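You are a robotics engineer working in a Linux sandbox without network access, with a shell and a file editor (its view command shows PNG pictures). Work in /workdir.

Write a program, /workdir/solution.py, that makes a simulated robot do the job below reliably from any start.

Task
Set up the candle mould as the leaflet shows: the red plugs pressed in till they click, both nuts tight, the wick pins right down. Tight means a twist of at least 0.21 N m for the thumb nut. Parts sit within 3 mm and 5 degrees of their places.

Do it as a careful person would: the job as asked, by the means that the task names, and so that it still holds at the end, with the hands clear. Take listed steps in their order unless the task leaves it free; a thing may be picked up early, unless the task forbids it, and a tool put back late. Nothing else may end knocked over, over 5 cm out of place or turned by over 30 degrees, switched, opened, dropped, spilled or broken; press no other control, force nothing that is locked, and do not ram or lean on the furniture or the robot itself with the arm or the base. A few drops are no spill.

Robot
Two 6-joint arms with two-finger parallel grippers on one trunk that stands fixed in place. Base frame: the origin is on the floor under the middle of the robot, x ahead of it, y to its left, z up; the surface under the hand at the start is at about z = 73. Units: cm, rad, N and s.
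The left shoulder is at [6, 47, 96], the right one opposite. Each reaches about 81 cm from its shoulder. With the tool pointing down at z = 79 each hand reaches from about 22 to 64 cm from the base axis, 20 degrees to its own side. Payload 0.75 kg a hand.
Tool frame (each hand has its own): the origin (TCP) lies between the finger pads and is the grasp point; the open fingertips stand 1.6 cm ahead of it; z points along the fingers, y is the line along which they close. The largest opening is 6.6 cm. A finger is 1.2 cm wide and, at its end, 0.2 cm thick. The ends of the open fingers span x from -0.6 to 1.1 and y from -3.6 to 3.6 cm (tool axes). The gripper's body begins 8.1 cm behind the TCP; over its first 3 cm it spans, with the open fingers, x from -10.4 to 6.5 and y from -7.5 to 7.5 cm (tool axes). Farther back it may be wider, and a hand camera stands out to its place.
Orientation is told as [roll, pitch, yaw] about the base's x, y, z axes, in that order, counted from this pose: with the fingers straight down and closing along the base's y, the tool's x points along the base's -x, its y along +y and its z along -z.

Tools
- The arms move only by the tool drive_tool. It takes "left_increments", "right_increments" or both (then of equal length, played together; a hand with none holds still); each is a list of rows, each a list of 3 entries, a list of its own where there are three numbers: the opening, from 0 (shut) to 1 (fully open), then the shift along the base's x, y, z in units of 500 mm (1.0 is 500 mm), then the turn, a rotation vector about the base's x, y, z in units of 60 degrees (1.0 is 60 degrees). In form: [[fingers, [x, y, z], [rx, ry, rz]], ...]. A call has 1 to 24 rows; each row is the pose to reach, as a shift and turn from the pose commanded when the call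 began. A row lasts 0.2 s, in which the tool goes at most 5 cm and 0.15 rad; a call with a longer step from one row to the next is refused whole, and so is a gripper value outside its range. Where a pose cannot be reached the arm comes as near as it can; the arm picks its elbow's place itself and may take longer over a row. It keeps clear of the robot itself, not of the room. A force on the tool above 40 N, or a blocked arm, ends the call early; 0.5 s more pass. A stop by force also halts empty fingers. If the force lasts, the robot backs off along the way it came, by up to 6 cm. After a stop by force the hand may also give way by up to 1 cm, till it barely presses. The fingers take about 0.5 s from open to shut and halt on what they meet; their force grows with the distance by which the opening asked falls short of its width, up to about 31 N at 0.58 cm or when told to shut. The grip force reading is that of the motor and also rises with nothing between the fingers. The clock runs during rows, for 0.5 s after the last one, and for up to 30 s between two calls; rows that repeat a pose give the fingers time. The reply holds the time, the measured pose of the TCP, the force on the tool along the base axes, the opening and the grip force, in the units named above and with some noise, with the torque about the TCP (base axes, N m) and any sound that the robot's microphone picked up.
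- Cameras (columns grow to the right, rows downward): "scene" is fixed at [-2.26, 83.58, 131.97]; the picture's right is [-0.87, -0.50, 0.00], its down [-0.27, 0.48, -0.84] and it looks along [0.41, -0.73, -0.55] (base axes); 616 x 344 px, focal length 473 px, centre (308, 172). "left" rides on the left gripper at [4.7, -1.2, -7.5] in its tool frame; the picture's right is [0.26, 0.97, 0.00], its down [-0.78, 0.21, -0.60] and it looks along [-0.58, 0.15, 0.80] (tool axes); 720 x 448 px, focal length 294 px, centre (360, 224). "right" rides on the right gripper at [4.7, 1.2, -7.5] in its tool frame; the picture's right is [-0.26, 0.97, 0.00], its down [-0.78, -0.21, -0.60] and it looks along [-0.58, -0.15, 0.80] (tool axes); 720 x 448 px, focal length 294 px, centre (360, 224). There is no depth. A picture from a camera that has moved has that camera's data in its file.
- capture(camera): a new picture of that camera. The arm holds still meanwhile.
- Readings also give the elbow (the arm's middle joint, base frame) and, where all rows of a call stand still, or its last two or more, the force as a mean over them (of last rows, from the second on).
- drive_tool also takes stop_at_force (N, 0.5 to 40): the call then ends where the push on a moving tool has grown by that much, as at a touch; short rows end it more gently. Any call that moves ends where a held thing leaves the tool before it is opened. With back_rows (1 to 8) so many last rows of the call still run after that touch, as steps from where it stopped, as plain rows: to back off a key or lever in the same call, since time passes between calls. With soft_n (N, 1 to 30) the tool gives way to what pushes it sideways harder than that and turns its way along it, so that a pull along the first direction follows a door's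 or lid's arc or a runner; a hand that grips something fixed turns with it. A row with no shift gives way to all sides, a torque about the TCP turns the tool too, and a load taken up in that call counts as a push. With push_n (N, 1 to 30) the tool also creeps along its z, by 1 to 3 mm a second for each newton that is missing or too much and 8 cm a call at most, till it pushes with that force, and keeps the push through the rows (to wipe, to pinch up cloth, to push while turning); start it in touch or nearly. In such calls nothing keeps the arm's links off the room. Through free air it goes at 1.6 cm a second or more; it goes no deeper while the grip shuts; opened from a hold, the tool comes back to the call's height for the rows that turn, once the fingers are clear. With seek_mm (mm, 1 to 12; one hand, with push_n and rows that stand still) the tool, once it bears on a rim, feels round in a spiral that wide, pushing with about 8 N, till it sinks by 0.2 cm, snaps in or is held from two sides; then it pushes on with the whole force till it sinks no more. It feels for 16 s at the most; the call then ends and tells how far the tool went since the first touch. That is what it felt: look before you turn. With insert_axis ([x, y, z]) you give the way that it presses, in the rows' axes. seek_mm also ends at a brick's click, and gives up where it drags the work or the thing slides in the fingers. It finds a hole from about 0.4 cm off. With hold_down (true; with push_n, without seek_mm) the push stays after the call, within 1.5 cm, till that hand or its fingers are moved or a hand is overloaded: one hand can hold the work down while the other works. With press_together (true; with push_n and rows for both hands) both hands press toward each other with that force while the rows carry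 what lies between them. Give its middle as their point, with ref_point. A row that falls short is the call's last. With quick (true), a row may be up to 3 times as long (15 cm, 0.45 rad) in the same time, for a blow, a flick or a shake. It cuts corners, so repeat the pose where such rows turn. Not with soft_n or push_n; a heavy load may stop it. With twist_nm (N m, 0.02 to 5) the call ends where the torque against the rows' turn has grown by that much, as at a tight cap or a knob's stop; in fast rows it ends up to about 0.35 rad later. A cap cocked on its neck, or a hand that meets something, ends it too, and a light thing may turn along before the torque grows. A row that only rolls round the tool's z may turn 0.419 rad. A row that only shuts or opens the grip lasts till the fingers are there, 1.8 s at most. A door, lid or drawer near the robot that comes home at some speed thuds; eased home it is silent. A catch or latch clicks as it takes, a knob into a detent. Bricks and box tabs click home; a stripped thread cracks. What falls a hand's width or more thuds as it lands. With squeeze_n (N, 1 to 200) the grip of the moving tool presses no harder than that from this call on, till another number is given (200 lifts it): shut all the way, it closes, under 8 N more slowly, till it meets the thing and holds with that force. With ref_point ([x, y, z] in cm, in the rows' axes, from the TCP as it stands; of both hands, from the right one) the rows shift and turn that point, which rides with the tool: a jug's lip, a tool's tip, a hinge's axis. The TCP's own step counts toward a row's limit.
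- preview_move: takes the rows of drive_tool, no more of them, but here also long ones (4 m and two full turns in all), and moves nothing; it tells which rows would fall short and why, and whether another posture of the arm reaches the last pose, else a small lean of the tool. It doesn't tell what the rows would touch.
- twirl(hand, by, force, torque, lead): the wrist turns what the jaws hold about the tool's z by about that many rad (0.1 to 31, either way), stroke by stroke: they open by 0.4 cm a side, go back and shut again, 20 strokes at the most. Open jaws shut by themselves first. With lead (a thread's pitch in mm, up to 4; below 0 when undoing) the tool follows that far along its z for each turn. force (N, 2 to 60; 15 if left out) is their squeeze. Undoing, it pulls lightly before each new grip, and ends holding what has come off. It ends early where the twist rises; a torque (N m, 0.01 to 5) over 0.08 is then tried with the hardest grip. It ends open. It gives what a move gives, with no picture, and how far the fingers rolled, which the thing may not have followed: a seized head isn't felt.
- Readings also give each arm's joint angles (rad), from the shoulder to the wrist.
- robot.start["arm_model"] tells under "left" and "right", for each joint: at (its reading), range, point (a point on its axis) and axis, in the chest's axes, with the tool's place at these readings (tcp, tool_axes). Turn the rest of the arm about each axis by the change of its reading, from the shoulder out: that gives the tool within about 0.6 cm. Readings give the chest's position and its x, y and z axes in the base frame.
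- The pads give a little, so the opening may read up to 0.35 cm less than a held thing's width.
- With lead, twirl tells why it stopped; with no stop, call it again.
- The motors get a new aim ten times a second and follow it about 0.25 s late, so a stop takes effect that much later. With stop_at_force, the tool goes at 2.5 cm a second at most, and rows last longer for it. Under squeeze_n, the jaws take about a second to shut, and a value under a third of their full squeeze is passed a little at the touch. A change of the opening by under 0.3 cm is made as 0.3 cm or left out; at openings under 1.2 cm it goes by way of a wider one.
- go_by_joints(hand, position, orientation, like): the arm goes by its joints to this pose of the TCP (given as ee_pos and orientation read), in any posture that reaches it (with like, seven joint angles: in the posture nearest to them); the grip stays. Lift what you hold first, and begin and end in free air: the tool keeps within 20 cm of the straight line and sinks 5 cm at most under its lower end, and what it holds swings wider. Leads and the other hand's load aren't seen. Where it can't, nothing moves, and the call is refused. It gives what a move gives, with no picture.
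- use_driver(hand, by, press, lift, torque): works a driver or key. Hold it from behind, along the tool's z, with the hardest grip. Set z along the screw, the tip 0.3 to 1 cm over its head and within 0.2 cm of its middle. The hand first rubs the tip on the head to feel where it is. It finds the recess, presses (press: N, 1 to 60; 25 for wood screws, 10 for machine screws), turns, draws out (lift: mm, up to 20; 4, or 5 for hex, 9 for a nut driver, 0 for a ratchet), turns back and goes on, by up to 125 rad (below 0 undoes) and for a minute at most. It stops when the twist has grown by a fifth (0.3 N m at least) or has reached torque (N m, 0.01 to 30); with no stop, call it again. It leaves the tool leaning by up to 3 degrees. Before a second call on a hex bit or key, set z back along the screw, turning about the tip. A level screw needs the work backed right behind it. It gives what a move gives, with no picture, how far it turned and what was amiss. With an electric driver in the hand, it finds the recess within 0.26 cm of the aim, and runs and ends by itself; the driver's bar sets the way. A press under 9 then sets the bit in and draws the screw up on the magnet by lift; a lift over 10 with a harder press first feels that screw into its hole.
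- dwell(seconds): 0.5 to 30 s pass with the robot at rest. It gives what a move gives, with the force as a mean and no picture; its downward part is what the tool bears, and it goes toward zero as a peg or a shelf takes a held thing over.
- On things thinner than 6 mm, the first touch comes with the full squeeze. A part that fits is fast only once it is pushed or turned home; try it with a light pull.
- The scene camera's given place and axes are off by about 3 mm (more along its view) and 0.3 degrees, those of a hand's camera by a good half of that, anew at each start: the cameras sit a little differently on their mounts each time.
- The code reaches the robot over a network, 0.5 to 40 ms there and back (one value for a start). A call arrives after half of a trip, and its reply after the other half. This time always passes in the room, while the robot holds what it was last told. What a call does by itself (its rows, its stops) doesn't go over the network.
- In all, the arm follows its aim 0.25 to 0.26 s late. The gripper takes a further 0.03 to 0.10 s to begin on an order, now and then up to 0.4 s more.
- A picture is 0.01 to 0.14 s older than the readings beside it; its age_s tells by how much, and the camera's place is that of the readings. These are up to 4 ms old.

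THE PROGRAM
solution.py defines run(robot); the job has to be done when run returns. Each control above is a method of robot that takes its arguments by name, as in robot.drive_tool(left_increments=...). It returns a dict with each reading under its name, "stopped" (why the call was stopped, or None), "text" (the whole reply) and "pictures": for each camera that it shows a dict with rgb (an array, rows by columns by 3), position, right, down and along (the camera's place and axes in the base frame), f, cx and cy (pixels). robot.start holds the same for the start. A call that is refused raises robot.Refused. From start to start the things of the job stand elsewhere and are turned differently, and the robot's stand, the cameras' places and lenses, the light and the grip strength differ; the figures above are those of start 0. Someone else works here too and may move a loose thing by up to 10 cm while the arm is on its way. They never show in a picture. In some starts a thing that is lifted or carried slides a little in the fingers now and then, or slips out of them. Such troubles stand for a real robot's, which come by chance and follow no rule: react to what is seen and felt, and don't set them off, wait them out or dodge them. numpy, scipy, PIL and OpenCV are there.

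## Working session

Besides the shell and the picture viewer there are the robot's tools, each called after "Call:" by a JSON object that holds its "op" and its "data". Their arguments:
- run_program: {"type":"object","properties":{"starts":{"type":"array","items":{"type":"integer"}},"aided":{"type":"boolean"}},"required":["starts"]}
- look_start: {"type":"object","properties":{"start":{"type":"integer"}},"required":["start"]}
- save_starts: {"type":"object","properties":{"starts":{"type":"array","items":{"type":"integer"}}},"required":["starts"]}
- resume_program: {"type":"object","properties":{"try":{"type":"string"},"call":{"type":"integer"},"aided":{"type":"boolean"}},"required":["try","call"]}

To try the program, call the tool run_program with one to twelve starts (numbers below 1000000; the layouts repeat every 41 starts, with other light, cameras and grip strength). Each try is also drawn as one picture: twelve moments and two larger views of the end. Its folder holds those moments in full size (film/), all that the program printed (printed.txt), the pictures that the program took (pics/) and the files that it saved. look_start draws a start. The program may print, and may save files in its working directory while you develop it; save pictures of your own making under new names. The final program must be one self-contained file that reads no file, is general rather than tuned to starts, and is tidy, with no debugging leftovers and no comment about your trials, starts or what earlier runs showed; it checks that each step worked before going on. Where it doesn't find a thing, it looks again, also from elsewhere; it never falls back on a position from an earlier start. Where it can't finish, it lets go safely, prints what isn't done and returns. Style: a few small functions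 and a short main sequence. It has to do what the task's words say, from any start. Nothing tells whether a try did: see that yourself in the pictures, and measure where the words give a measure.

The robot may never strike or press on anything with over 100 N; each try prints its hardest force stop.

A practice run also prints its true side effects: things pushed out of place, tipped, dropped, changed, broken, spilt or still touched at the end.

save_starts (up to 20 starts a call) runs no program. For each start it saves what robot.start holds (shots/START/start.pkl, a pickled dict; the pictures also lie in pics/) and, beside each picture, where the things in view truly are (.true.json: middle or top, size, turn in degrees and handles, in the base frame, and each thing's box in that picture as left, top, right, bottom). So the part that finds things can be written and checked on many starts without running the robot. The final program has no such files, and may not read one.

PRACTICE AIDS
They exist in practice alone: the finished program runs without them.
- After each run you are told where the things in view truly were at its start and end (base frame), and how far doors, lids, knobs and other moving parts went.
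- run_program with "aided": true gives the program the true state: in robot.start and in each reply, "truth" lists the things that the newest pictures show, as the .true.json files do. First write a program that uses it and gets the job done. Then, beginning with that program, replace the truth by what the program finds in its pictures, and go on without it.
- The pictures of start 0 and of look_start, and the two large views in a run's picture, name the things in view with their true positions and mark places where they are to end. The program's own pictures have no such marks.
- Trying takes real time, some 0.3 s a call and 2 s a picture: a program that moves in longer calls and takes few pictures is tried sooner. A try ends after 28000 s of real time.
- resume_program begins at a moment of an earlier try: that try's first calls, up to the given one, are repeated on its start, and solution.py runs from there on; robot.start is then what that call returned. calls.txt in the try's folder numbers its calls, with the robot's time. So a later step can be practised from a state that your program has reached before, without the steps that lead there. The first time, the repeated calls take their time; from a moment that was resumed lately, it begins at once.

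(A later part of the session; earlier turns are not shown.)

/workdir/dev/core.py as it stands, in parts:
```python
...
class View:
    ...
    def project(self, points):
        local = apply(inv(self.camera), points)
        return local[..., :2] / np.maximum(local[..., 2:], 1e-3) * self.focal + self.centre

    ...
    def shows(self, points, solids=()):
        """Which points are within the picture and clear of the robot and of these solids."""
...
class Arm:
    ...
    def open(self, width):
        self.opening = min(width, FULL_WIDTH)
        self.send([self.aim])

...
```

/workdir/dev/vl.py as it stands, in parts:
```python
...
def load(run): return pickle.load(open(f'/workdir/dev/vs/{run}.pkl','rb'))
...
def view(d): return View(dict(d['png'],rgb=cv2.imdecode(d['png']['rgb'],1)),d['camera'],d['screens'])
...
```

```bash
cd /workdir; cat dev/harness.py dev/sol_full.py dev/sol_drop.py dev/ed.py dev/lg.py dev/pic.py dev/vl.py; ls; ls runs 2>/dev/null | tail -30
```

```text
import pickle,cv2,time,numpy as np
np.set_printoptions(precision=2,suppress=True,linewidth=200)
def pack(r):
    r=dict(r)
    if r.get('pictures'): r['pictures']={k:dict(p,rgb=cv2.imencode('.png',p['rgb'],[cv2.IMWRITE_PNG_COMPRESSION,1])[1]) for k,p in r['pictures'].items()}
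    return r
def unpack(r):
    r=dict(r)
    if r.get('pictures'): r['pictures']={k:dict(p,rgb=cv2.imdecode(p['rgb'],1)) for k,p in r['pictures'].items()}
    return r
import os,core
def now():
    open('tick','w').write('x'); return os.stat('tick').st_mtime
class Rec:
    """records all calls"""
    def __init__(s,robot,n=0):
        s.robot=robot; s.start=robot.start; s.Refused=robot.Refused; s.f=open('calls.pkl','wb'); s.n=n; s.t={}; s.last=now(); s.truth=s.start.get('truth')
        pickle.dump(('start',{},pack(s.start)),s.f)
    def nut(s,j,arm,nut,hold,tag,truth=False):
        P=arm.tool()@np.linalg.inv(hold.tool()); r=arm.reply; h=arm.side
        print('     ',tag,r['time_s'],(P[:3,3]-(0,nut.pose[1,3],13.73)).round(2),round(core.heading(P)/core.DEG),'F',r[h+'_contact_force'],'T',r[h+'_ft_torque'],arm.width,r[h+'_finger_force'],'clicks',j.clicks(),sum(a.heard.count('pop') for a in j.arms),end=' ')
        if truth and s.truth:
            s.capture(camera=h); print([(t['centre'][2],t['yaw']) for t in s.truth if t['name']=='thumb nut' and t['centre'][2]>76],end='')
        print()
    def checkpoint(s,j,name,extra): j.extra=extra; save(j,name)
    def tell(s,j,arm,P,kind=None):
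        kind=kind or arm.held.kind; name,h={'plug':('rubber plug',1.2),'tube':('mould tube',4.25),'pan':('pouring pan',.7),'bar':('wick bar',.6),'nut':('thumb nut',.75),'pin':('wick pin',6.5)}[kind.name]
        a=j.arms[0]; o=(a.mount[:3,3]-a.geometry.root()[:3,3]); o=np.array([round((o[0]-.2)/5)*5+.2,round(o[1]/5)*5,73])
        c=core.apply(P,(0,0,h)); t=[x for x in s.truth if x['name']==name]
        if not t: return
        x=min(t,key=lambda x:np.linalg.norm(np.array(x['centre'])-o-c)); print('         true-est',((np.array(x['centre'])-o-c)*10).round(1),x['yaw'],x['tilt'])
    def __getattr__(s,name):
        def call(**k):
            t=now(); a=s.t.setdefault('cpu',[0,0]); a[1]+=t-s.last; r=getattr(s.robot,name)(**k); s.n+=1; a=s.t.setdefault(name,[0,0]); a[0]+=1; s.last=now(); a[1]+=s.last-t
            if r.get('truth'): s.truth=r['truth']
            pickle.dump((name,k,pack(r)),s.f); s.f.flush(); return r
        return call
def calls(run):
    f=open(f'/workdir/runs/{run}/calls.pkl','rb'); L=[]
    while True:
        try: L.append(pickle.load(f))
        except EOFError: return L
class End(BaseException): pass
class Replay:
    class Refused(Exception): pass
    def __init__(s,run,n=0):
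        s.L=calls(run); s.start=unpack(s.L[0][2]); s.n=n; s.k=0; s.truth=None
    def __getattr__(s,name):
        def call(**k):
            s.k+=1; s.n+=1
            if s.k>=len(s.L) or s.L[s.k][0]!=name: raise End(f'{s.k} {name}')
            r=unpack(s.L[s.k][2]); s.truth=r.get('truth') or s.truth; return r
        return call
import io,core
NAMES=['PLUGS','TUBES','PANS','BARS','NUTS','PINS']
class P(pickle.Pickler):
    def persistent_id(s,o):
        if isinstance(o,(Rec,Replay)): return 'robot'
        if isinstance(o,core.Kind): return NAMES[core.KINDS.index(o)]
def save(job,name):
    P(open(f'state_{name}.pkl','wb')).dump((job,job.robot.n)); print('== checkpoint',name,'call',job.robot.n,'t',max(a.reply['time_s'] for a in job.arms),{k:(v[0],round(v[1])) for k,v in job.robot.t.items()})
def restore(run,name,robot):
    class U(pickle.Unpickler):
        def persistent_load(s,i): return robot if i=='robot' else getattr(core,i)
    job,n=U(open(f'/workdir/runs/{run}/state_{name}.pkl','rb')).load(); robot.n=n; return job
def extra(r): return [l for l in r['text'].split('\n') if not l.startswith(('left_','right_','time','chest'))]
class Dropper(Rec):
    """lets the held part fall in the middle of a move, to practise the recovery"""
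    row=None
    def drive_tool(s,**k):
        call=Rec.__getattr__(s,'drive_tool'); key=[x for x in k if x.endswith('increments')][0]; rows=k[key]
        if s.row is None or rows[0][0]>0 or 'squeeze_n' in k: return call(**k)
        if len(rows)<=s.row+1: s.row=max(0,s.row-len(rows)); return call(**k)
        call(**{key:[[1.0*(i>=s.row),*r[1:]] for i,r in enumerate(rows[:s.row+4])]}); s.row=None
        r=call(**{key:[[0,[0,0,0],[0,0,0]]]}); r['stopped']='dropped on purpose'; return r
import os
for v in ('OMP_NUM_THREADS','OPENBLAS_NUM_THREADS'): os.environ[v]='1'
import sys; sys.path.insert(0,'/workdir/dev')
import core, traceback
from harness import *
cv2.setNumThreads(1)
def run(robot):
    r=Rec(robot); so=sys.stdout; sys.stdout=open('log.txt','w',buffering=1)
    try: core.run(r)
    except Exception: traceback.print_exc(file=sys.stdout); raise
    finally:
        sys.stdout=so
        print(''.join(l for l in open('log.txt') if not l.startswith((' ','=','left','right','leaflet'))))
import os
for v in ('OMP_NUM_THREADS','OPENBLAS_NUM_THREADS'): os.environ[v]='1'
import sys; sys.path.insert(0,'/workdir/dev')
import core, traceback
from harness import *
from core import *
cv2.setNumThreads(1)
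def job(r):
    j=Job(r); j.explore(); r.checkpoint(j,'explored',None); rng=np.random.default_rng(int(abs(j.arms[0].q[0]*1e6+j.parts[0].pose[0,3]*1e4)))
    log=open('views.pkl','wb'); old=Bench.look
    def look(j,arm):
        v=old(j,arm); a=j.arms[0]; o=(a.mount[:3,3]-a.geometry.root()[:3,3]); o=np.array([round((o[0]-.2)/5)*5+.2,round(o[1]/5)*5,73])
        import inspect
        pickle.dump(dict(n=r.n,side=arm.side,camera=v.camera,screens=v.screens,lens=arm.lens,width=arm.width,why=[f.function for f in inspect.stack()[1:5]],held=arm.held and arm.held.kind.name,grip=arm.grip,
            parts=[(p.kind.name,p.pose,p.home,any(p is a.held for a in j.arms)) for p in j.parts],fixtures=j.fixtures,other=j.other(arm).solids(),origin=o,truth=r.truth,png=dict(rgb=cv2.imencode('.png',v.rgb)[1],f=v.focal,cx=v.centre[0]+.5,cy=v.centre[1]+.5)),log); log.flush()
        return v
    Bench.look=look
    def search(j,near):
        views=[]
        for arm in sorted(j.arms,key=lambda a:norm(a.geometry.root()[:2,3]-near[:2])):
            outward=bearing(arm.geometry.root(),near); j.park(j.other(arm))
            views+=j.tour(arm,[(*near[:2],outward/DEG+turn,0) for turn in (-50,0,50)])
            n=len(j.parts); j.parts+=j.detect(j.due,views,1,j.due.falls,.68)
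            if len(j.parts)>n: return
        print('NOT FOUND',j.due.name)
    Bench.search=search
    todo=[]
    for k,n in ((PLUGS,3),(NUTS,2),(TUBES,1),(PINS,4)): todo+=j.loose(k)[-n:]
    for part in todo:
        k=j.due=part.kind; seat=flat(0,rng.choice(k.spots),k.seat); starts=j.stances(k,part.pose,part)
        c=cheapest(part,starts,j.stances(k,seat,holds=starts)) or cheapest(part,starts,j.stances(k,flat(-12,0),holds=starts))
        if not c: continue
        try:
            j.pick(c); r.row=int(rng.integers(2,8)); print('DROP',k.name,'row',r.row); j.bring(c.hold.arm,pose(UP*(rise(k,c.end)+HOVER))@c.end); r.row=None; j.put(c.hold.arm,c.end)
        except Trouble as t:
            r.row=None; print('  trouble',t,c.hold.arm.tool()[:3,3])
            try: j.recover(c)
            except Trouble as t: print('RECOVER',t)
    r.checkpoint(j,'dropped',None)
    for _ in range(6):
        T=[p for p in j.parts if not upright(p.pose) and p.kind is not PINS]
        c=next(filter(None,(j.free(p,j.middle(),lambda T:0) for p in T)),None)
        if not c: break
        j.due=c.part.kind; print('RIGHT',c.part.kind.name,round(c.start[2,2],1),'->',round(c.end[2,2],1),round(c.hold.tilt/DEG),c.hold.grip.depth); j.move(c)
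    j.withdraw()
def run(robot):
    r=Dropper(robot); so=sys.stdout; sys.stdout=open('log.txt','w',buffering=1)
    try: job(r)
    except Exception: traceback.print_exc(file=sys.stdout); raise
    finally: sys.stdout=so
def sub(f,a,b,n=1):
    s=open(f).read(); assert s.count(a)>=1,(f,a); assert n==0 or s.count(a)==n,(f,a,s.count(a)); open(f,'w').write(s.replace(a,b))
def between(f,a,b,new):
    s=open(f).read(); assert s.count(a)==1,(f,a,s.count(a)); i=s.index(a); k=s.index(b,i); open(f,'w').write(s[:i]+new+s[k:])
A,B,C,D,P,J=['/workdir/src/'+n+'.py' for n in('a_geo','b_see','c_arm','d_bench','e_plan','f_job')]
import sys
from harness import *
L=calls(sys.argv[1]); a=int(sys.argv[2]) if len(sys.argv)>2 else 1; b=int(sys.argv[3]) if len(sys.argv)>3 else 10**6
for n,(name,k,r) in list(enumerate(L))[a:b]:
    if name=='capture': print(n,name,k); continue
    s='left' if 'left_increments' in k or k.get('hand')=='left' else 'right'
    rows=k.get(s+'_increments')
    print(n,name[:5],s[0],r['time_s'],len(rows) if rows else '',(np.array(rows[-1][1])*50).round(2) if rows else '',r[s+'_ee_pos'],r[s+'_orientation'],r.get(s+'_mean force',r[s+'_contact_force']),r[s+'_grip_width'],r[s+'_finger_force'],{a:b for a,b in k.items() if 'incr' not in a},[e for e in extra(r) if 'joints allow' not in e])
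import sys
from harness import *
# usage: pic.py out run:call[:x0,y0,x1,y1] ...
out=sys.argv[1]; ims=[]; cache={}
for a in sys.argv[2:]:
    p=a.split(':'); L=cache.get(p[0]) or cache.setdefault(p[0],calls(p[0]))
    n=int(p[1])
    while not L[n][2].get('pictures'): n+=1
    r=unpack(L[n][2]); im=list(r['pictures'].values())[0]['rgb']
    if len(p)>2: x0,y0,x1,y1=map(int,p[2].split(',')); im=im[y0:y1,x0:x1]
    s=640/im.shape[1]; im=cv2.resize(im,None,fx=s,fy=s,interpolation=cv2.INTER_CUBIC)
    cv2.putText(im,f'{p[0]}:{n}',(5,18),0,.6,(255,255,0),2); ims.append(im)
h=max(i.shape[0] for i in ims); ims=[np.pad(i,((0,h-i.shape[0]),(0,640-i.shape[1]),(0,0))) for i in ims]
c=2 if len(ims)<=4 else 3
ims+= [0*ims[0]]*(-len(ims)%c)
cv2.imwrite(f'/workdir/v/{out}.png',np.vstack([np.hstack(ims[i:i+c]) for i in range(0,len(ims),c)])[...,::-1])
import os
for v in ('OMP_NUM_THREADS','OPENBLAS_NUM_THREADS'): os.environ[v]='1'
from harness import *
from core import *
import glob
cv2.setNumThreads(1)
TN={'plug':('rubber plug',1.2),'tube':('mould tube',4.25),'pan':('pouring pan',.7),'bar':('wick bar',.6),'nut':('thumb nut',.75),'pin':('wick pin',6.5)}
KN={k.name:k for k in KINDS}
def load(run): return pickle.load(open(f'/workdir/dev/vs/{run}.pkl','rb'))
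def runs(p='*'): return [os.path.basename(f)[:-4] for f in sorted(glob.glob(f'/workdir/dev/vs/{p}.pkl'))]
def view(d): return View(dict(d['png'],rgb=cv2.imdecode(d['png']['rgb'],1)),d['camera'],d['screens'])
def solids(d,skip=None): return np.vstack([d['fixtures'],d['other']]+[KN[k].shape.placed(T) for k,T,h,held in d['parts'] if not held and k!=skip])
def true(d,kind): return [(np.array(t['centre'])-d['origin'],t['yaw'],t['tilt']) for t in d['truth'] if t['name']==TN[kind][0]]
def overlay(v,items,S=2,sol=()):
    im=cv2.resize(v.rgb,None,fx=S,fy=S,interpolation=cv2.INTER_CUBIC)
    for shape,T,c in items:
        eye=apply(inv(T),v.camera[:3,3]); rows=shape.outline(eye); rows=rows[~hidden(rows[:,:3],eye,shape.faces,-0.03)]
        P=apply(T,rows[:,:3]); P=P[v.shows(P,sol)]
        for p in v.project(P): cv2.circle(im,tuple(np.rint((p+.5)*S-.5).astype(int).tolist()),2,c,-1)
    return im
dev
mont.py
pics
runs
shots
solution.py
src
start0
stats.py
v
025_start3
025_start33
025_start34
025_start39
025_start5
025_start6
026_start10
026_start14
026_start16
026_start26
026_start31
026_start36
026_start44
026_start47
026_start59
026_start7
026_start74
026_start75
027_start0
027_start1
027_start10
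027_start12
027_start14
027_start16
027_start19
027_start2
027_start26
027_start6
027_start7
027_start9
```

```bash
cd /workdir/dev; cat > v27.py <<'E'
from vl import *
def seq(run):
    f=open(f'/workdir/runs/{run}/views.pkl','rb'); L=[]
    while True:
        try: L.append(pickle.load(f))
        except Exception: return L
R27=[os.path.basename(p) for p in sorted(glob.glob('/workdir/runs/027_*'))]
E
cat > t20.py <<'E'
from v27 import *
for r in R27:
    L=seq(r); seen=set()
    for d in L:
        for t in d['truth'] or []:
            if t['name'] in('rubber plug','thumb nut','mould tube','wick pin'):
                c=np.array(t['centre'])-d['origin']; key=(t['name'],round(c[0]),round(c[1]),round(t['tilt']/10))
                if key not in seen and t['tilt']>10 and c[2]<3:
                    seen.add(key); print(r,d['n'],t['name'],c.round(1),t['yaw'],t['tilt'])
E
python t20.py | head -150; cat ../runs/027_start1/log.txt | cut -c1-170 | head -70
```

```text
027_start0 105 rubber plug [-14.7  19.4   1.2] 124.0 180
027_start0 143 thumb nut [11.5 20.   1. ] -152.0 32
027_start0 192 wick pin [ -4.9 -19.3   0.5] 65.0 87
027_start0 223 wick pin [  8.2 -13.4   0.5] -29.0 87
027_start0 287 rubber plug [-12.   -3.9   2. ] -60.0 90
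027_start0 322 rubber plug [-11.7   0.    1.4] 169.0 15
027_start0 322 rubber plug [-13.4  -3.2   1.7] -78.0 124
027_start0 344 rubber plug [-19.9  18.3   2. ] 0.0 90
027_start1 135 mould tube [ -9.  -25.9   1.7] -125.0 90
027_start1 153 wick pin [ 8.3 -7.   0.5] 158.0 87
027_start1 171 wick pin [ 5.7 -6.2  0.5] -170.0 87
027_start1 171 wick pin [ 7.1 -7.6  0.7] 148.0 90
027_start1 200 wick pin [5.3 1.9 2.2] 83.0 90
027_start1 218 wick pin [ 5.5 -5.9  1.9] 65.0 80
027_start1 250 rubber plug [-10.   18.2   1.4] 23.0 172
027_start1 272 rubber plug [-6.8 22.4  2. ] 150.0 90
027_start1 305 rubber plug [-17.7  24.4   1.2] -75.0 180
027_start1 346 rubber plug [-5.  21.   1.2] 101.0 180
027_start1 354 rubber plug [-3.8 19.8  1.2] 100.0 180
027_start1 354 rubber plug [-4.9 23.7  1.2] -20.0 180
027_start1 376 rubber plug [-14.9  18.2   2. ] -60.0 90
027_start10 69 rubber plug [-11.4  23.3   1.7] -53.0 125
027_start10 97 rubber plug [-10.7  23.9   1.7] -74.0 127
027_start10 157 rubber plug [-10.4  27.3   1.4] -41.0 172
027_start10 157 thumb nut [-7.7 24.6  1.4] 0.0 90
027_start10 185 mould tube [ 11.4 -21.1   1.7] -180.0 90
027_start10 214 wick pin [7.3 7.3 0.5] -15.0 87
027_start10 242 wick pin [ 11.  -11.7   0.5] 25.0 87
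027_start10 260 wick pin [ 3.5 -4.7  2.3] 27.0 85
027_start10 310 rubber plug [-10.7  27.1   1.7] -58.0 126
027_start10 310 thumb nut [-9.1 24.5  1.4] -174.0 90
027_start10 319 rubber plug [-11.6  15.    1.2] -151.0 180
027_start10 341 rubber plug [-6.7 21.7  2. ] -60.0 90
027_start10 341 rubber plug [-10.7  27.7   1.7] -50.0 122
027_start10 341 thumb nut [-9.2 24.7  1.4] -175.0 90
027_start12 88 rubber plug [-12.4  24.4   1.2] 29.0 180
027_start12 167 mould tube [-47.3 -41.9 -71.3] -67.0 90
027_start12 196 wick pin [ 9.  -9.5  0.5] -18.0 87
027_start12 214 wick pin [ 8.  -9.2  0.5] 173.0 87
027_start12 214 wick pin [12.2 -5.5  0.5] -173.0 87
027_start12 233 wick pin [10.  -5.2  0.5] 164.0 87
027_start12 233 wick pin [ 11.2 -17.1   0.5] -166.0 87
027_start12 263 wick pin [ 13.3 -21.5   0.5] 15.0 87
027_start12 287 rubber plug [-18.9   9.1   2. ] -60.0 90
027_start12 321 rubber plug [-19.    9.7   1.7] -25.0 123
027_start12 321 rubber plug [-21.    7.2   1.2] 44.0 180
027_start12 345 rubber plug [-17.2  11.4   2. ] -59.0 90
027_start12 345 rubber plug [-19.5   9.5   1.7] -27.0 122
027_start12 380 rubber plug [-15.2   8.7   1.7] -105.0 122
027_start12 380 rubber plug [-20.2   5.2   1.9] -40.0 109
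027_start12 380 rubber plug [-23.1   4.    1.4] 16.0 172
027_start14 147 mould tube [ 21.2 -45.8   1.7] 165.0 90
027_start14 194 wick pin [ 6.1 -0.4  1.7] -79.0 77
027_start14 223 wick pin [-7.7 -5.7  1.9] -124.0 98
027_start14 252 wick pin [ 10.7 -17.8   0.5] 175.0 87
027_start14 278 rubber plug [-17.9   1.4   1.2] -112.0 180
027_start14 300 rubber plug [-17.4  -6.9   1.2] -115.0 180
027_start14 323 rubber plug [-15.4  21.    2. ] 89.0 90
027_start14 348 rubber plug [-15.5  21.7   1.9] -83.0 92
027_start14 365 wick pin [-7.6 -7.8  1.9] -132.0 100
027_start14 365 rubber plug [-14.3  20.    1.7] 16.0 125
027_start14 383 mould tube [-18.6  22.1 -71.3] 99.0 90
027_start14 383 wick pin [-7.1 -8.8  2. ] -131.0 102
027_start14 383 rubber plug [-14.4  19.9   1.5] 17.0 127
027_start14 399 rubber plug [-16.5  16.2   1.7] 25.0 122
027_start14 399 rubber plug [-15.7  20.5   1.2] -71.0 180
027_start14 423 rubber plug [-19.   -0.8   2. ] 179.0 90
027_start16 70 rubber plug [-18.1   4.7   1.4] -147.0 15
027_start16 162 mould tube [-18.3 -37.3   1.7] 98.0 90
027_start16 189 wick pin [4.4 0.2 2. ] -56.0 103
027_start16 219 wick pin [  0.9 -17.3   0.5] -62.0 87
027_start16 272 rubber plug [-14.9  15.4   2. ] 120.0 90
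027_start16 304 rubber plug [-15.1  15.7   1.5] -56.0 20
027_start16 304 rubber plug [-18.   13.8   1.2] -153.0 180
027_start16 352 rubber plug [-15.2 -28.2   2. ] 0.0 90
027_start16 385 rubber plug [ -9.8 -23.2   1.4] 82.0 167
027_start16 385 rubber plug [-14.9 -26.2   1.2] 37.0 180
027_start16 406 rubber plug [-19.  -28.3   2. ] 147.0 87
027_start19 124 thumb nut [ 7.4 27.9  0.7] 76.0 180
027_start19 161 mould tube [ -7.3 -32.    1.7] -123.0 90
027_start19 181 wick pin [ 10.4 -16.3   0.5] -174.0 87
027_start19 213 wick pin [  9.2 -10.3   0.5] -17.0 87
027_start19 231 wick pin [  4.2 -45.3   0.5] -7.0 87
027_start19 260 wick pin [  9.7 -15.2   0.9] 24.0 92
027_start19 291 rubber plug [-16.3 -26.5   2. ] 180.0 90
027_start19 315 rubber plug [-16.2 -26.9   1.9] -175.0 79
027_start19 332 rubber plug [-17.1 -22.2   1.2] -175.0 180
027_start19 332 rubber plug [-15.7 -33.    1.7] 27.0 125
027_start19 356 rubber plug [-12.2  17.3   2. ] -32.0 90
027_start19 431 rubber plug [-17.2 -32.5   1.2] 19.0 180
027_start19 439 rubber plug [ -4.1 -32.6   2. ] 61.0 90
027_start2 129 mould tube [ -6.2 -37.1   1.7] -93.0 90
027_start2 176 wick pin [ 4.8 -6.1  0.5] 179.0 87
027_start2 194 wick pin [  1.7 -11.6   2.3] 178.0 86
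027_start2 223 wick pin [ 12.8 -19.    0.5] 6.0 87
027_start2 249 rubber plug [-17.1  19.4   1.2] -104.0 180
027_start2 271 rubber plug [-11.1  12.3   2. ] 150.0 90
027_start2 325 rubber plug [-11.2  11.1   1.7] 154.0 122
027_start2 369 rubber plug [-17.3  12.6   2. ] 1.0 90
027_start26 92 rubber plug [-18.2  28.7   1.4] -127.0 172
027_start26 120 rubber plug [-15.5  27.5   1.5] 43.0 21
027_start26 120 rubber plug [-18.7  28.8   1.2] -124.0 180
027_start26 158 thumb nut [ 4.7 26.2  0.7] -138.0 180
027_start26 180 mould tube [ 21.  -40.4   1.7] -179.0 90
027_start26 200 wick pin [ 6.8 -5.2  0.5] 173.0 87
027_start26 220 wick pin [ 9.1 -5.9  0.5] 153.0 87
027_start26 220 wick pin [ 6.  -3.9  0.5] -3.0 87
027_start26 239 wick pin [ 5.7 -1.   0.5] 12.0 87
027_start26 239 wick pin [ 5.  -3.9  0.5] -174.0 87
027_start26 239 wick pin [ 9.  -9.7  0.5] -34.0 87
027_start26 257 wick pin [ 4.4 -4.   0.5] 180.0 87
027_start26 257 wick pin [ 8.3 -8.5  0.5] -166.0 87
027_start26 257 wick pin [ 9.5 -9.7  0.5] -142.0 87
027_start26 281 rubber plug [-13.6   9.6   2. ] 180.0 90
027_start26 315 thumb nut [-3.6 21.5  1.4] -59.0 90
027_start26 339 rubber plug [-13.9   9.8   2. ] -175.0 84
027_start26 356 mould tube [-12.7   8.5   1.7] 2.0 90
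027_start26 356 rubber plug [-12.6   3.8   2. ] -177.0 90
027_start26 370 rubber plug [-12.1   2.9   1.7] 156.0 125
027_start6 91 rubber plug [-21.7  12.9   1.4] 98.0 172
027_start6 140 mould tube [ -6.9 -32.8   1.7] -75.0 90
027_start6 159 wick pin [ 5.3 -9.1  0.5] -13.0 87
027_start6 177 wick pin [  2.6 -14.9   2. ] -178.0 81
027_start6 205 wick pin [ 9.7 -4.5  0.5] -173.0 87
027_start6 223 wick pin [  6.  -13.3   1.9] -64.0 74
027_start6 255 rubber plug [-10.6  15.8   2. ] 180.0 90
027_start6 280 rubber plug [-10.3  15.2   1.8] 178.0 72
027_start6 350 rubber plug [-21.6  12.9   1.2] 82.0 180
027_start7 154 mould tube [ 11.6 -52.4   1.7] -21.0 90
027_start7 203 wick pin [  9.2 -16.3   0.5] 62.0 87
027_start7 233 wick pin [ 11.4 -13.1   0.5] 7.0 87
027_start7 262 wick pin [  8.6 -14.2   0.5] -134.0 87
027_start7 262 wick pin [  7.3 -13.6   1. ] 108.0 93
027_start7 294 rubber plug [-14.    5.7   2. ] -30.0 90
027_start7 329 rubber plug [-18.1   5.7   1.2] -44.0 180
027_start7 329 rubber plug [-13.1   4.8   1.7] -69.0 125
027_start7 356 rubber plug [-13.3   4.3   1.7] -57.0 125
027_start7 375 rubber plug [-12.3   5.3   1.2] -79.0 180
027_start7 383 rubber plug [-11.8 -19.9   2. ] -120.0 90
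027_start7 418 rubber plug [-12.3 -19.5   1.7] 174.0 125
027_start9 154 mould tube [ 10.5 -38.6   1.7] -68.0 90
027_start9 175 wick pin [ 5.4 -1.6  0.5] -8.0 87
027_start9 197 wick pin [  9.  -11.5   0.5] 139.0 87
027_start9 237 wick pin [ 12.4 -20.6   0.5] 9.0 87
027_start9 262 rubber plug [-12.   19.7   2. ] -60.0 90
left tips [-0.27  0.08  0.08] 1.0 base [49.74 -9.87 -0.32 -0.03  0.03  0.04] 0.95 163
right tips [-0.02  0.13 -0.16] 0.94 base [ 0.46 -0.33 -0.01  0.01 -0.01 -0.08] 0.96 172
leaflet [11.7  -7.42  0.02 -0.    0.    0.06] 0.95 block [  8.   -24.48   0.05   0.    -0.     0.  ] 0.83
  found plug [-2.45 28.24  0.01] [0. 0. 1.] 0.91 729
  found plug [-8.06 15.35  0.01] [0. 0. 1.] 0.87 873
  found plug [-18.8   20.74   0.01] [0. 0. 1.] 0.88 449
  found plug [-15.06  28.31   0.02] [-0.  0.  1.] 0.88 382
  found tube [ -0.88 -23.07   0.03] [ 0. -0.  1.] 0.87 867
  found tube [5.72 4.85 0.02] [ 0. -0.  1.] 0.82 1459
  found tube [ -6.43 -31.59   0.  ] [ 0. -0.  1.] 0.83 748
  found tube [-15.7  -26.37   0.  ] [-0. -0.  1.] 0.82 580
  found pan [-17.88   0.8   -0.01] [-0. -0.  1.] 0.87 891
  found bar [-10.07  -9.79  -0.  ] [ 0. -0.  1.] 0.92 1703
  found nut [ 6.13 18.94  0.05] [ 0. -0.  1.] 0.96 909
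  found nut [11.89 27.79  0.03] [ 0. -0.  1.] 0.97 844
  found pin [  8.05 -26.22   0.53] [ 0.   -0.02  1.  ] 0.85 292
  found pin [  8.06 -29.62   0.51] [ 0.   -0.02  1.  ] 0.79 276
  found pin [  8.   -19.45   0.55] [ 0.   -0.01  1.  ] 0.77 303
  found pin [  8.02 -22.83   0.52] [ 0.01 -0.01  1.  ] 0.76 282
== checkpoint explored call 55 t 93.0 {'cpu': (0, 7), 'go_by_joints': (2, 2), 'drive_tool': (29, 96), 'capture': (24, 38)}
  pick plug [-2.5 28.2  0. ] left tilt 42 0 hd 2 to [0.  7.5 1.2] hd -12 cost 3.0 t 51.6 call 55
    located [-0.03 -0.    0.  ] 0.92 61 others []
       settle [1.8, 1.1]
    width 2.45 11.4 off [0.42 0.15 0.22]
DROP plug row 3
    STOP ["left joints allow a turn about the tool's z of: [4.538, -1.571]"]
  trouble dropped on purpose [-2.86 28.12 19.27]
  found plug [-2.02 27.98  2.32] [ 0. -0. -1.] 0.96 156
  pick plug [-15.1  28.3   0. ] right tilt 42 0 hd 66 to [ 0.  -7.5  1.2] hd -14 cost 1.2 t 93.0 call 76
    located [ 0.02  0.03 -0.01] 0.92 60 others []
       settle [1.1]
    width 2.57 11.0 off [0.45 0.08 0.37]
DROP plug row 6
    STOP ["right joints allow a turn about the tool's z of: [2.443, -3.665]"]
  trouble dropped on purpose [-8.09 17.18 14.65]
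  found plug [-14.11  26.76   2.33] [-0.  0. -1.] 0.95 77
  pick plug [-18.8  20.7   0. ] right tilt 28 0 hd 66 to [0.  7.5 1.2] hd 45 cost 0.3 t 190.3 call 98
    located [-0.03  0.03 -0.02] 0.92 61 others []
       settle [0.6]
    width 2.39 12.0 off [0.38 0.11 0.12]
DROP plug row 4
    STOP ["right joints allow a turn about the tool's z of: [2.967, -2.967]"]
  trouble dropped on purpose [-15.47  19.19  23.99]
  found plug [-18.43  21.06   2.31] [ 0. -0. -1.] 0.99 161
  pick tube [ -6.4 -31.6   0. ] right tilt 10 0 hd 8 to [ 0.  -2.5  2.6] hd 38 cost 0.1 t 239.4 call 119
    located [ 0.02 -0.03  0.02] 0.99 96 others []
       settle [1.9, 0.8]
    width 3.35 32.8 off [ 0.   -0.    0.04]
DROP tube row 3
    STOP ["right joints allow a turn about the tool's z of: [2.967, -2.967]"]
  trouble dropped on purpose [ -4.17 -28.66  24.51]
  found tube [ -5.53 -28.37   1.76] [-0.82  0.58  0.  ] 0.74 143
  pick pin [  8.  -19.5   0.5] right tilt 20 0 hd -17 to [ 0.  -2.5  2.6] hd 38 cost 0.5 t 285.0 call 139
    located [ 0.05 -0.01  0.  ] 0.69 27 others []
       settle [0.5]
    width 1.24 32.8 off [0.12 0.04 0.17]
DROP pin row 5
    STOP ["right joints allow a turn about the tool's z of: [2.618, -3.316]"]
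  trouble dropped on purpose [ 3.37 -7.83 26.14]
  found pin [  5.85 -13.01   0.2 ] [0.38 0.92 0.05] 0.97 127
  pick pin [  8.  -22.8   0.5] right tilt 28 0 hd -9 to [0.  2.5 2.6] hd 42 cost 0.5 t 315.1 call 157
    located [ 0.08  0.03 -0.  ] 0.71 28 others []
       settle [0.5]
    width 1.24 33.3 off [0.17 0.08 0.2 ]
DROP pin row 4
    STOP ["right joints allow a turn about the tool's z of: [2.967, -3.142]"]
  trouble dropped on purpose [ 0.45  1.17 28.56]
NOT FOUND pin
  pick pin [  8.1 -26.2   0.5] right tilt 28 0 hd -12 to [ 0.  -2.5  2.6] hd 38 cost 0.4 t 355.6 call 184
    located [ 0.05 -0.1  -0.01] 0.9 27 others []
```

```bash
cd /workdir/dev; cat > t21.py <<'E'
from v27 import *
import sys
name=sys.argv[1]; want=eval(sys.argv[2]); tiles={w:[] for w in want}
for r in R27:
    for d in seq(r):
        v=None
        for t in d['truth'] or []:
            if t['name']==name:
                c=np.array(t['centre'])-d['origin']
                w=min(want,key=lambda w:abs(w-t['tilt']))
                if abs(w-t['tilt'])>4 or c[2]>3: continue
                dist=norm(c-d['camera'][:3,3]); v=v or view(d)
                if v.shows(c[None]+UP*1)[0]:
                    p=v.project(c[None])[0].astype(int); h=int(3.2*v.focal/dist)
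                    if min(p)>h and p[0]<720-h and p[1]<448-h:
                        tiles[w].append((dist,r,cv2.resize(v.rgb[p[1]-h:p[1]+h,p[0]-h:p[0]+h],(190,190),interpolation=cv2.INTER_CUBIC)))
rows=[]
for w in want:
    T=sorted(tiles[w],key=lambda t:t[0]); T=T[:2]+T[len(T)//5::max(1,len(T)//8)][:6]
    ims=[cv2.putText(t[2].copy(),f'{w} d{t[0]:.0f}',(3,14),0,.5,(255,255,0),1) for t in T]; ims+=[np.zeros((190,190,3),np.uint8)]*(8-len(ims)); rows.append(np.hstack(ims))
cv2.imwrite('/workdir/v/a.png',np.vstack(rows)[...,::-1])
E
python t21.py 'rubber plug' '[0,180,90,123,172]'
```

```text
(no output)
```

View /workdir/v/a.png

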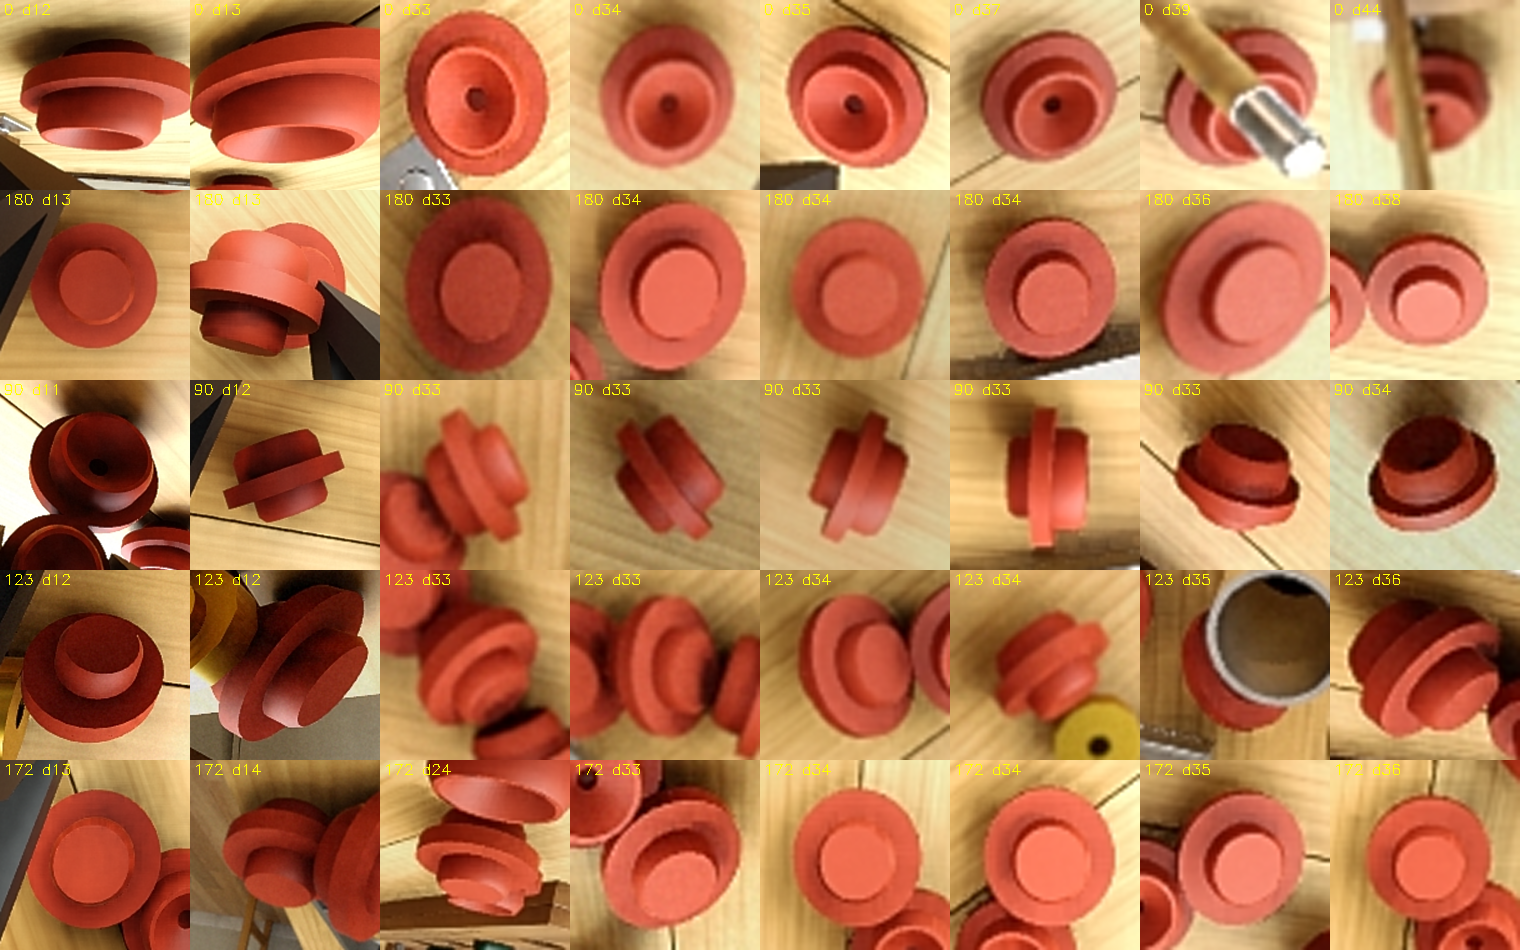

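```bash
cd /workdir/runs; for f in 02[3-6]_*/log.txt; do echo "$f $(grep -c '  pick ' $f) picks: $(awk '/^  pick /{n++; k=$2} /Trying again/{printf "[%d %s: %s] ", n,k,$5" "$6" "$7" "$8} /SLID/{printf "(%d slid %s) ",n,k}' $f)"; done; ls
```

```text
023_start12/log.txt 6 picks: 
024_start34/log.txt 0 picks: 
024_start39/log.txt 0 picks: 
024_start6/log.txt 1 picks: 
025_start0/log.txt 14 picks: (5 slid plug) [6 tube: in row 5 (left] 
025_start12/log.txt 21 picks: 
025_start18/log.txt 12 picks: [12 bar: bar is not where] 
025_start28/log.txt 20 picks: [11 bar: bar is not where] [14 nut: in row 8 (right] 
025_start3/log.txt 3 picks: (1 slid nut) [3 plug: plug has slipped out] 
025_start33/log.txt 3 picks: [3 plug: in row 4 (left] 
025_start34/log.txt 12 picks: [3 plug: in row 4 (left] [12 bar: bar is not where] 
025_start39/log.txt 18 picks: 
025_start5/log.txt 22 picks: [4 plug: of the left arm's] 
025_start6/log.txt 3 picks: (3 slid plug) [3 plug: of the right arm's] 
026_start10/log.txt 13 picks: 
026_start14/log.txt 14 picks: [2 plug: in row 4 (right] 
026_start16/log.txt 19 picks: [6 tube: in row 6 (right] 
026_start26/log.txt 19 picks: [2 plug: fingers got no good] 
026_start31/log.txt 20 picks: 
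026_start36/log.txt 17 picks: 
026_start44/log.txt 15 picks: [5 plug: plug is not where] 
026_start47/log.txt 15 picks: [5 tube: in row 6 (right] (10 slid pan) [10 pan: in row 6 (right] [12 nut: in row 3 (left] 
026_start59/log.txt 10 picks: [9 tube: in row 5 (right] [10 tube: in row 6 (right] 
026_start7/log.txt 18 picks: 
026_start74/log.txt 23 picks: [10 pan: in row 5 (right] [15 nut: in row 7 (right] [16 nut: nut is not where] (17 slid nut) 
026_start75/log.txt 18 picks: [4 plug: fingers got no good] 
002_start1
005_start0
006_start5
007_start21
007_start23
007_start28
007_start8
008_start5
009_start12
009_start18
009_start37
009_start5
010_start5
011_start8
012_start8
013_start8
014_start8
015_start0
015_start12
015_start3
015_start8
016_start0
016_start1
016_start19
016_start2
016_start3
016_start8
016_start9
017_start0
017_start1
017_start2
018_start0
018_start1
018_start12
018_start19
018_start2
018_start3
019_start3
020_start29
021_start12
022_start12
023_start12
024_start34
024_start39
024_start6
025_start0
025_start12
025_start18
025_start28
025_start3
025_start33
025_start34
025_start39
025_start5
025_start6
026_start10
026_start14
026_start16
026_start26
026_start31
026_start36
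026_start44
026_start47
026_start59
026_start7
026_start74
026_start75
027_start0
027_start1
027_start10
027_start12
027_start14
027_start16
027_start19
027_start2
027_start26
027_start6
027_start7
027_start9
```

```bash
cd /workdir/runs; for f in 027_*/log.txt; do echo "== $f"; grep -n -E "Trying|RECOVER|Traceback|Error|NOT FOUND|RIGHT|STOP.*(force|reach|block)|  trouble [^d]" $f | cut -c1-200; done
```

```text
== 027_start0/log.txt
60:NOT FOUND nut
102:RIGHT plug -1.0 -> 0.0 -125 0.5
110:NOT FOUND plug
111:RIGHT plug -1.0 -> 0.0 140 0.5
120:RIGHT plug -1.0 -> 0.0 140 0.5
128:NOT FOUND plug
129:RIGHT plug -1.0 -> 0.0 -130 0.5
132:Trying again, since a plug is not where it was.
134:RIGHT plug -1.0 -> 0.0 -130 0.5
137:Trying again, since a plug is not where it was.
139:RIGHT plug -1.0 -> 0.0 -130 0.5
142:Trying again, since a plug is not where it was.
== 027_start1/log.txt
68:NOT FOUND pin
84:NOT FOUND pin
86:RIGHT plug -1.0 -> 0.0 -125 0.5
95:RIGHT plug -1.0 -> 0.0 -130 0.5
103:NOT FOUND plug
104:RIGHT plug -1.0 -> 0.0 135 0.5
113:RIGHT tube -0.0 -> 1.0 70 0.8
122:RIGHT plug -1.0 -> 0.0 -125 0.5
131:RIGHT plug -1.0 -> 0.0 135 0.5
== 027_start10/log.txt
28:NOT FOUND plug
60:NOT FOUND nut
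68:NOT FOUND tube
92:NOT FOUND pin
100:NOT FOUND pin
102:RIGHT plug -1.0 -> 0.0 135 0.5
111:RIGHT plug -1.0 -> 0.0 135 0.5
119:NOT FOUND plug
== 027_start12/log.txt
68:NOT FOUND tube
102:RIGHT plug -1.0 -> 0.0 135 0.5
110:NOT FOUND plug
111:RIGHT plug -1.0 -> 0.0 135 0.5
120:RIGHT plug -1.0 -> 0.0 140 0.5
128:NOT FOUND plug
129:RIGHT plug -1.0 -> 0.0 -125 0.5
134:Trying again, since the fingers got no good hold of a plug.
135:    STOP ["left hand out of reach, approached as far as the arm can: row 1 (row 1: the arm can't take that pose from this posture; short by 0.0 cm and 0.052 rad)", "left joints allow a turn about 
137:RIGHT plug -1.0 -> 0.0 -130 0.5
140:Trying again, since a plug is not where it was.
== 027_start14/log.txt
68:NOT FOUND pin
76:NOT FOUND pin
84:NOT FOUND pin
94:RIGHT plug -1.0 -> 0.0 -130 0.5
103:RIGHT plug -1.0 -> 0.0 -130 0.5
112:RIGHT plug -1.0 -> 0.0 135 0.5
120:NOT FOUND plug
121:RIGHT tube 0.0 -> 1.0 75 0.8
130:RIGHT plug -1.0 -> 0.0 -135 0.5
139:RIGHT plug -1.0 -> 0.0 140 0.5
147:NOT FOUND plug
== 027_start16/log.txt
27:NOT FOUND plug
94:NOT FOUND pin
96:RIGHT plug -1.0 -> 0.0 135 0.5
105:RIGHT plug -1.0 -> 0.0 135 0.5
114:RIGHT tube -0.0 -> 1.0 65 0.8
123:RIGHT plug -1.0 -> 0.0 -135 0.5
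131:NOT FOUND plug
132:RIGHT plug -1.0 -> 0.0 -130 0.5
139:    STOP ["right joints allow a turn about the tool's z of: [2.618, -3.316]", 'stops so far: 1, the hardest at 40 N', 'stopped in row 9 (right hand): the force on the tool passed its limit at 40 N
140:Trying again, since stopped in row 9 (right hand): the force on the tool passed its limit at 40 N (the readings are from after the stop); the commanded pose is now the measured one.
142:RIGHT plug -1.0 -> 0.0 -125 0.5
== 027_start19/log.txt
76:NOT FOUND pin
102:RIGHT plug -1.0 -> 0.0 150 0.5
110:NOT FOUND plug
111:RIGHT plug -1.0 -> 0.0 150 0.5
120:RIGHT plug -1.0 -> 0.0 135 0.5
128:NOT FOUND plug
129:RIGHT nut -1.0 -> 0.0 -130 -0.08
137:Trying again, since stopped in row 8 (left hand): the held thing left the tool; the commanded pose is now the measured one.
139:RIGHT tube -0.0 -> 1.0 50 0.8
148:RIGHT plug -1.0 -> 0.0 -125 0.5
== 027_start2/log.txt
60:NOT FOUND pin
76:NOT FOUND pin
86:RIGHT plug -1.0 -> 0.0 -135 0.5
95:RIGHT plug -1.0 -> 0.0 135 0.5
104:RIGHT plug -1.0 -> 0.0 135 0.5
113:RIGHT tube -0.0 -> 1.0 75 0.8
122:RIGHT plug 0.0 -> 0.0 135 0.5
125:Trying again, since a plug is not where it was.
126:NOT FOUND plug
127:RIGHT plug -1.0 -> 0.0 -130 0.5
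135:NOT FOUND plug
== 027_start26/log.txt
39:NOT FOUND plug
105:RIGHT plug -1.0 -> 0.0 -130 0.5
113:NOT FOUND plug
114:RIGHT nut -1.0 -> 0.0 135 -0.08
123:RIGHT tube 0.0 -> 1.0 65 0.8
132:RIGHT tube -0.0 -> 1.0 -45 0.8
== 027_start6/log.txt
36:RECOVER out of the right arm's reach
92:NOT FOUND pin
94:RIGHT plug -1.0 -> 0.0 -130 0.5
103:RIGHT plug -1.0 -> 0.0 -135 0.5
112:RIGHT tube -0.0 -> 1.0 65 0.8
117:Trying again, since the right arm has no clear way.
122:RIGHT plug -1.0 -> 0.0 -130 0.5
127:Trying again, since the right arm has no clear way.
132:RIGHT plug -1.0 -> 0.0 -130 0.5
137:Trying again, since the left arm has no clear way.
140:    STOP ["left joints allow a turn about the tool's z of: [0.0, -5.934]", 'stops so far: 1, the hardest at 40 N', 'stopped in row 11 (left hand): the force on the tool passed its limit at 40 N (t
141:Traceback (most recent call last):
160:Traceback (most recent call last):
165:    j.due=c.part.kind; print('RIGHT',c.part.kind.name,round(c.start[2,2],1),'->',round(c.end[2,2],1),round(c.hold.tilt/DEG),c.hold.grip.depth); j.move(c)
== 027_start7/log.txt
47:  trouble a nut is not where it was [-3.34 24.28  6.01]
72:NOT FOUND pin
80:NOT FOUND pin
88:NOT FOUND pin
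96:NOT FOUND pin
98:RIGHT plug -1.0 -> 0.0 140 0.5
106:NOT FOUND plug
107:RIGHT plug -1.0 -> 0.0 135 0.5
116:RIGHT tube -0.0 -> 1.0 45 0.8
125:RIGHT plug -1.0 -> 0.0 -130 0.5
134:RIGHT plug -1.0 -> 0.0 -130 0.5
143:RIGHT plug -1.0 -> 0.0 -130 0.5
146:Trying again, since a plug is not where it was.
== 027_start9/log.txt
40:  trouble a plug is not where it was [-17.81  31.73   7.57]
99:RIGHT plug -1.0 -> 0.0 135 0.5
107:NOT FOUND plug
108:RIGHT plug -1.0 -> 0.0 135 0.5
116:Trying again, since the left arm has no clear way.
117:Traceback (most recent call last):
136:Traceback (most recent call last):
141:    j.due=c.part.kind; print('RIGHT',c.part.kind.name,round(c.start[2,2],1),'->',round(c.end[2,2],1),round(c.hold.tilt/DEG),c.hold.grip.depth); j.move(c)
152:ValueError: list.remove(x): x not in list
```

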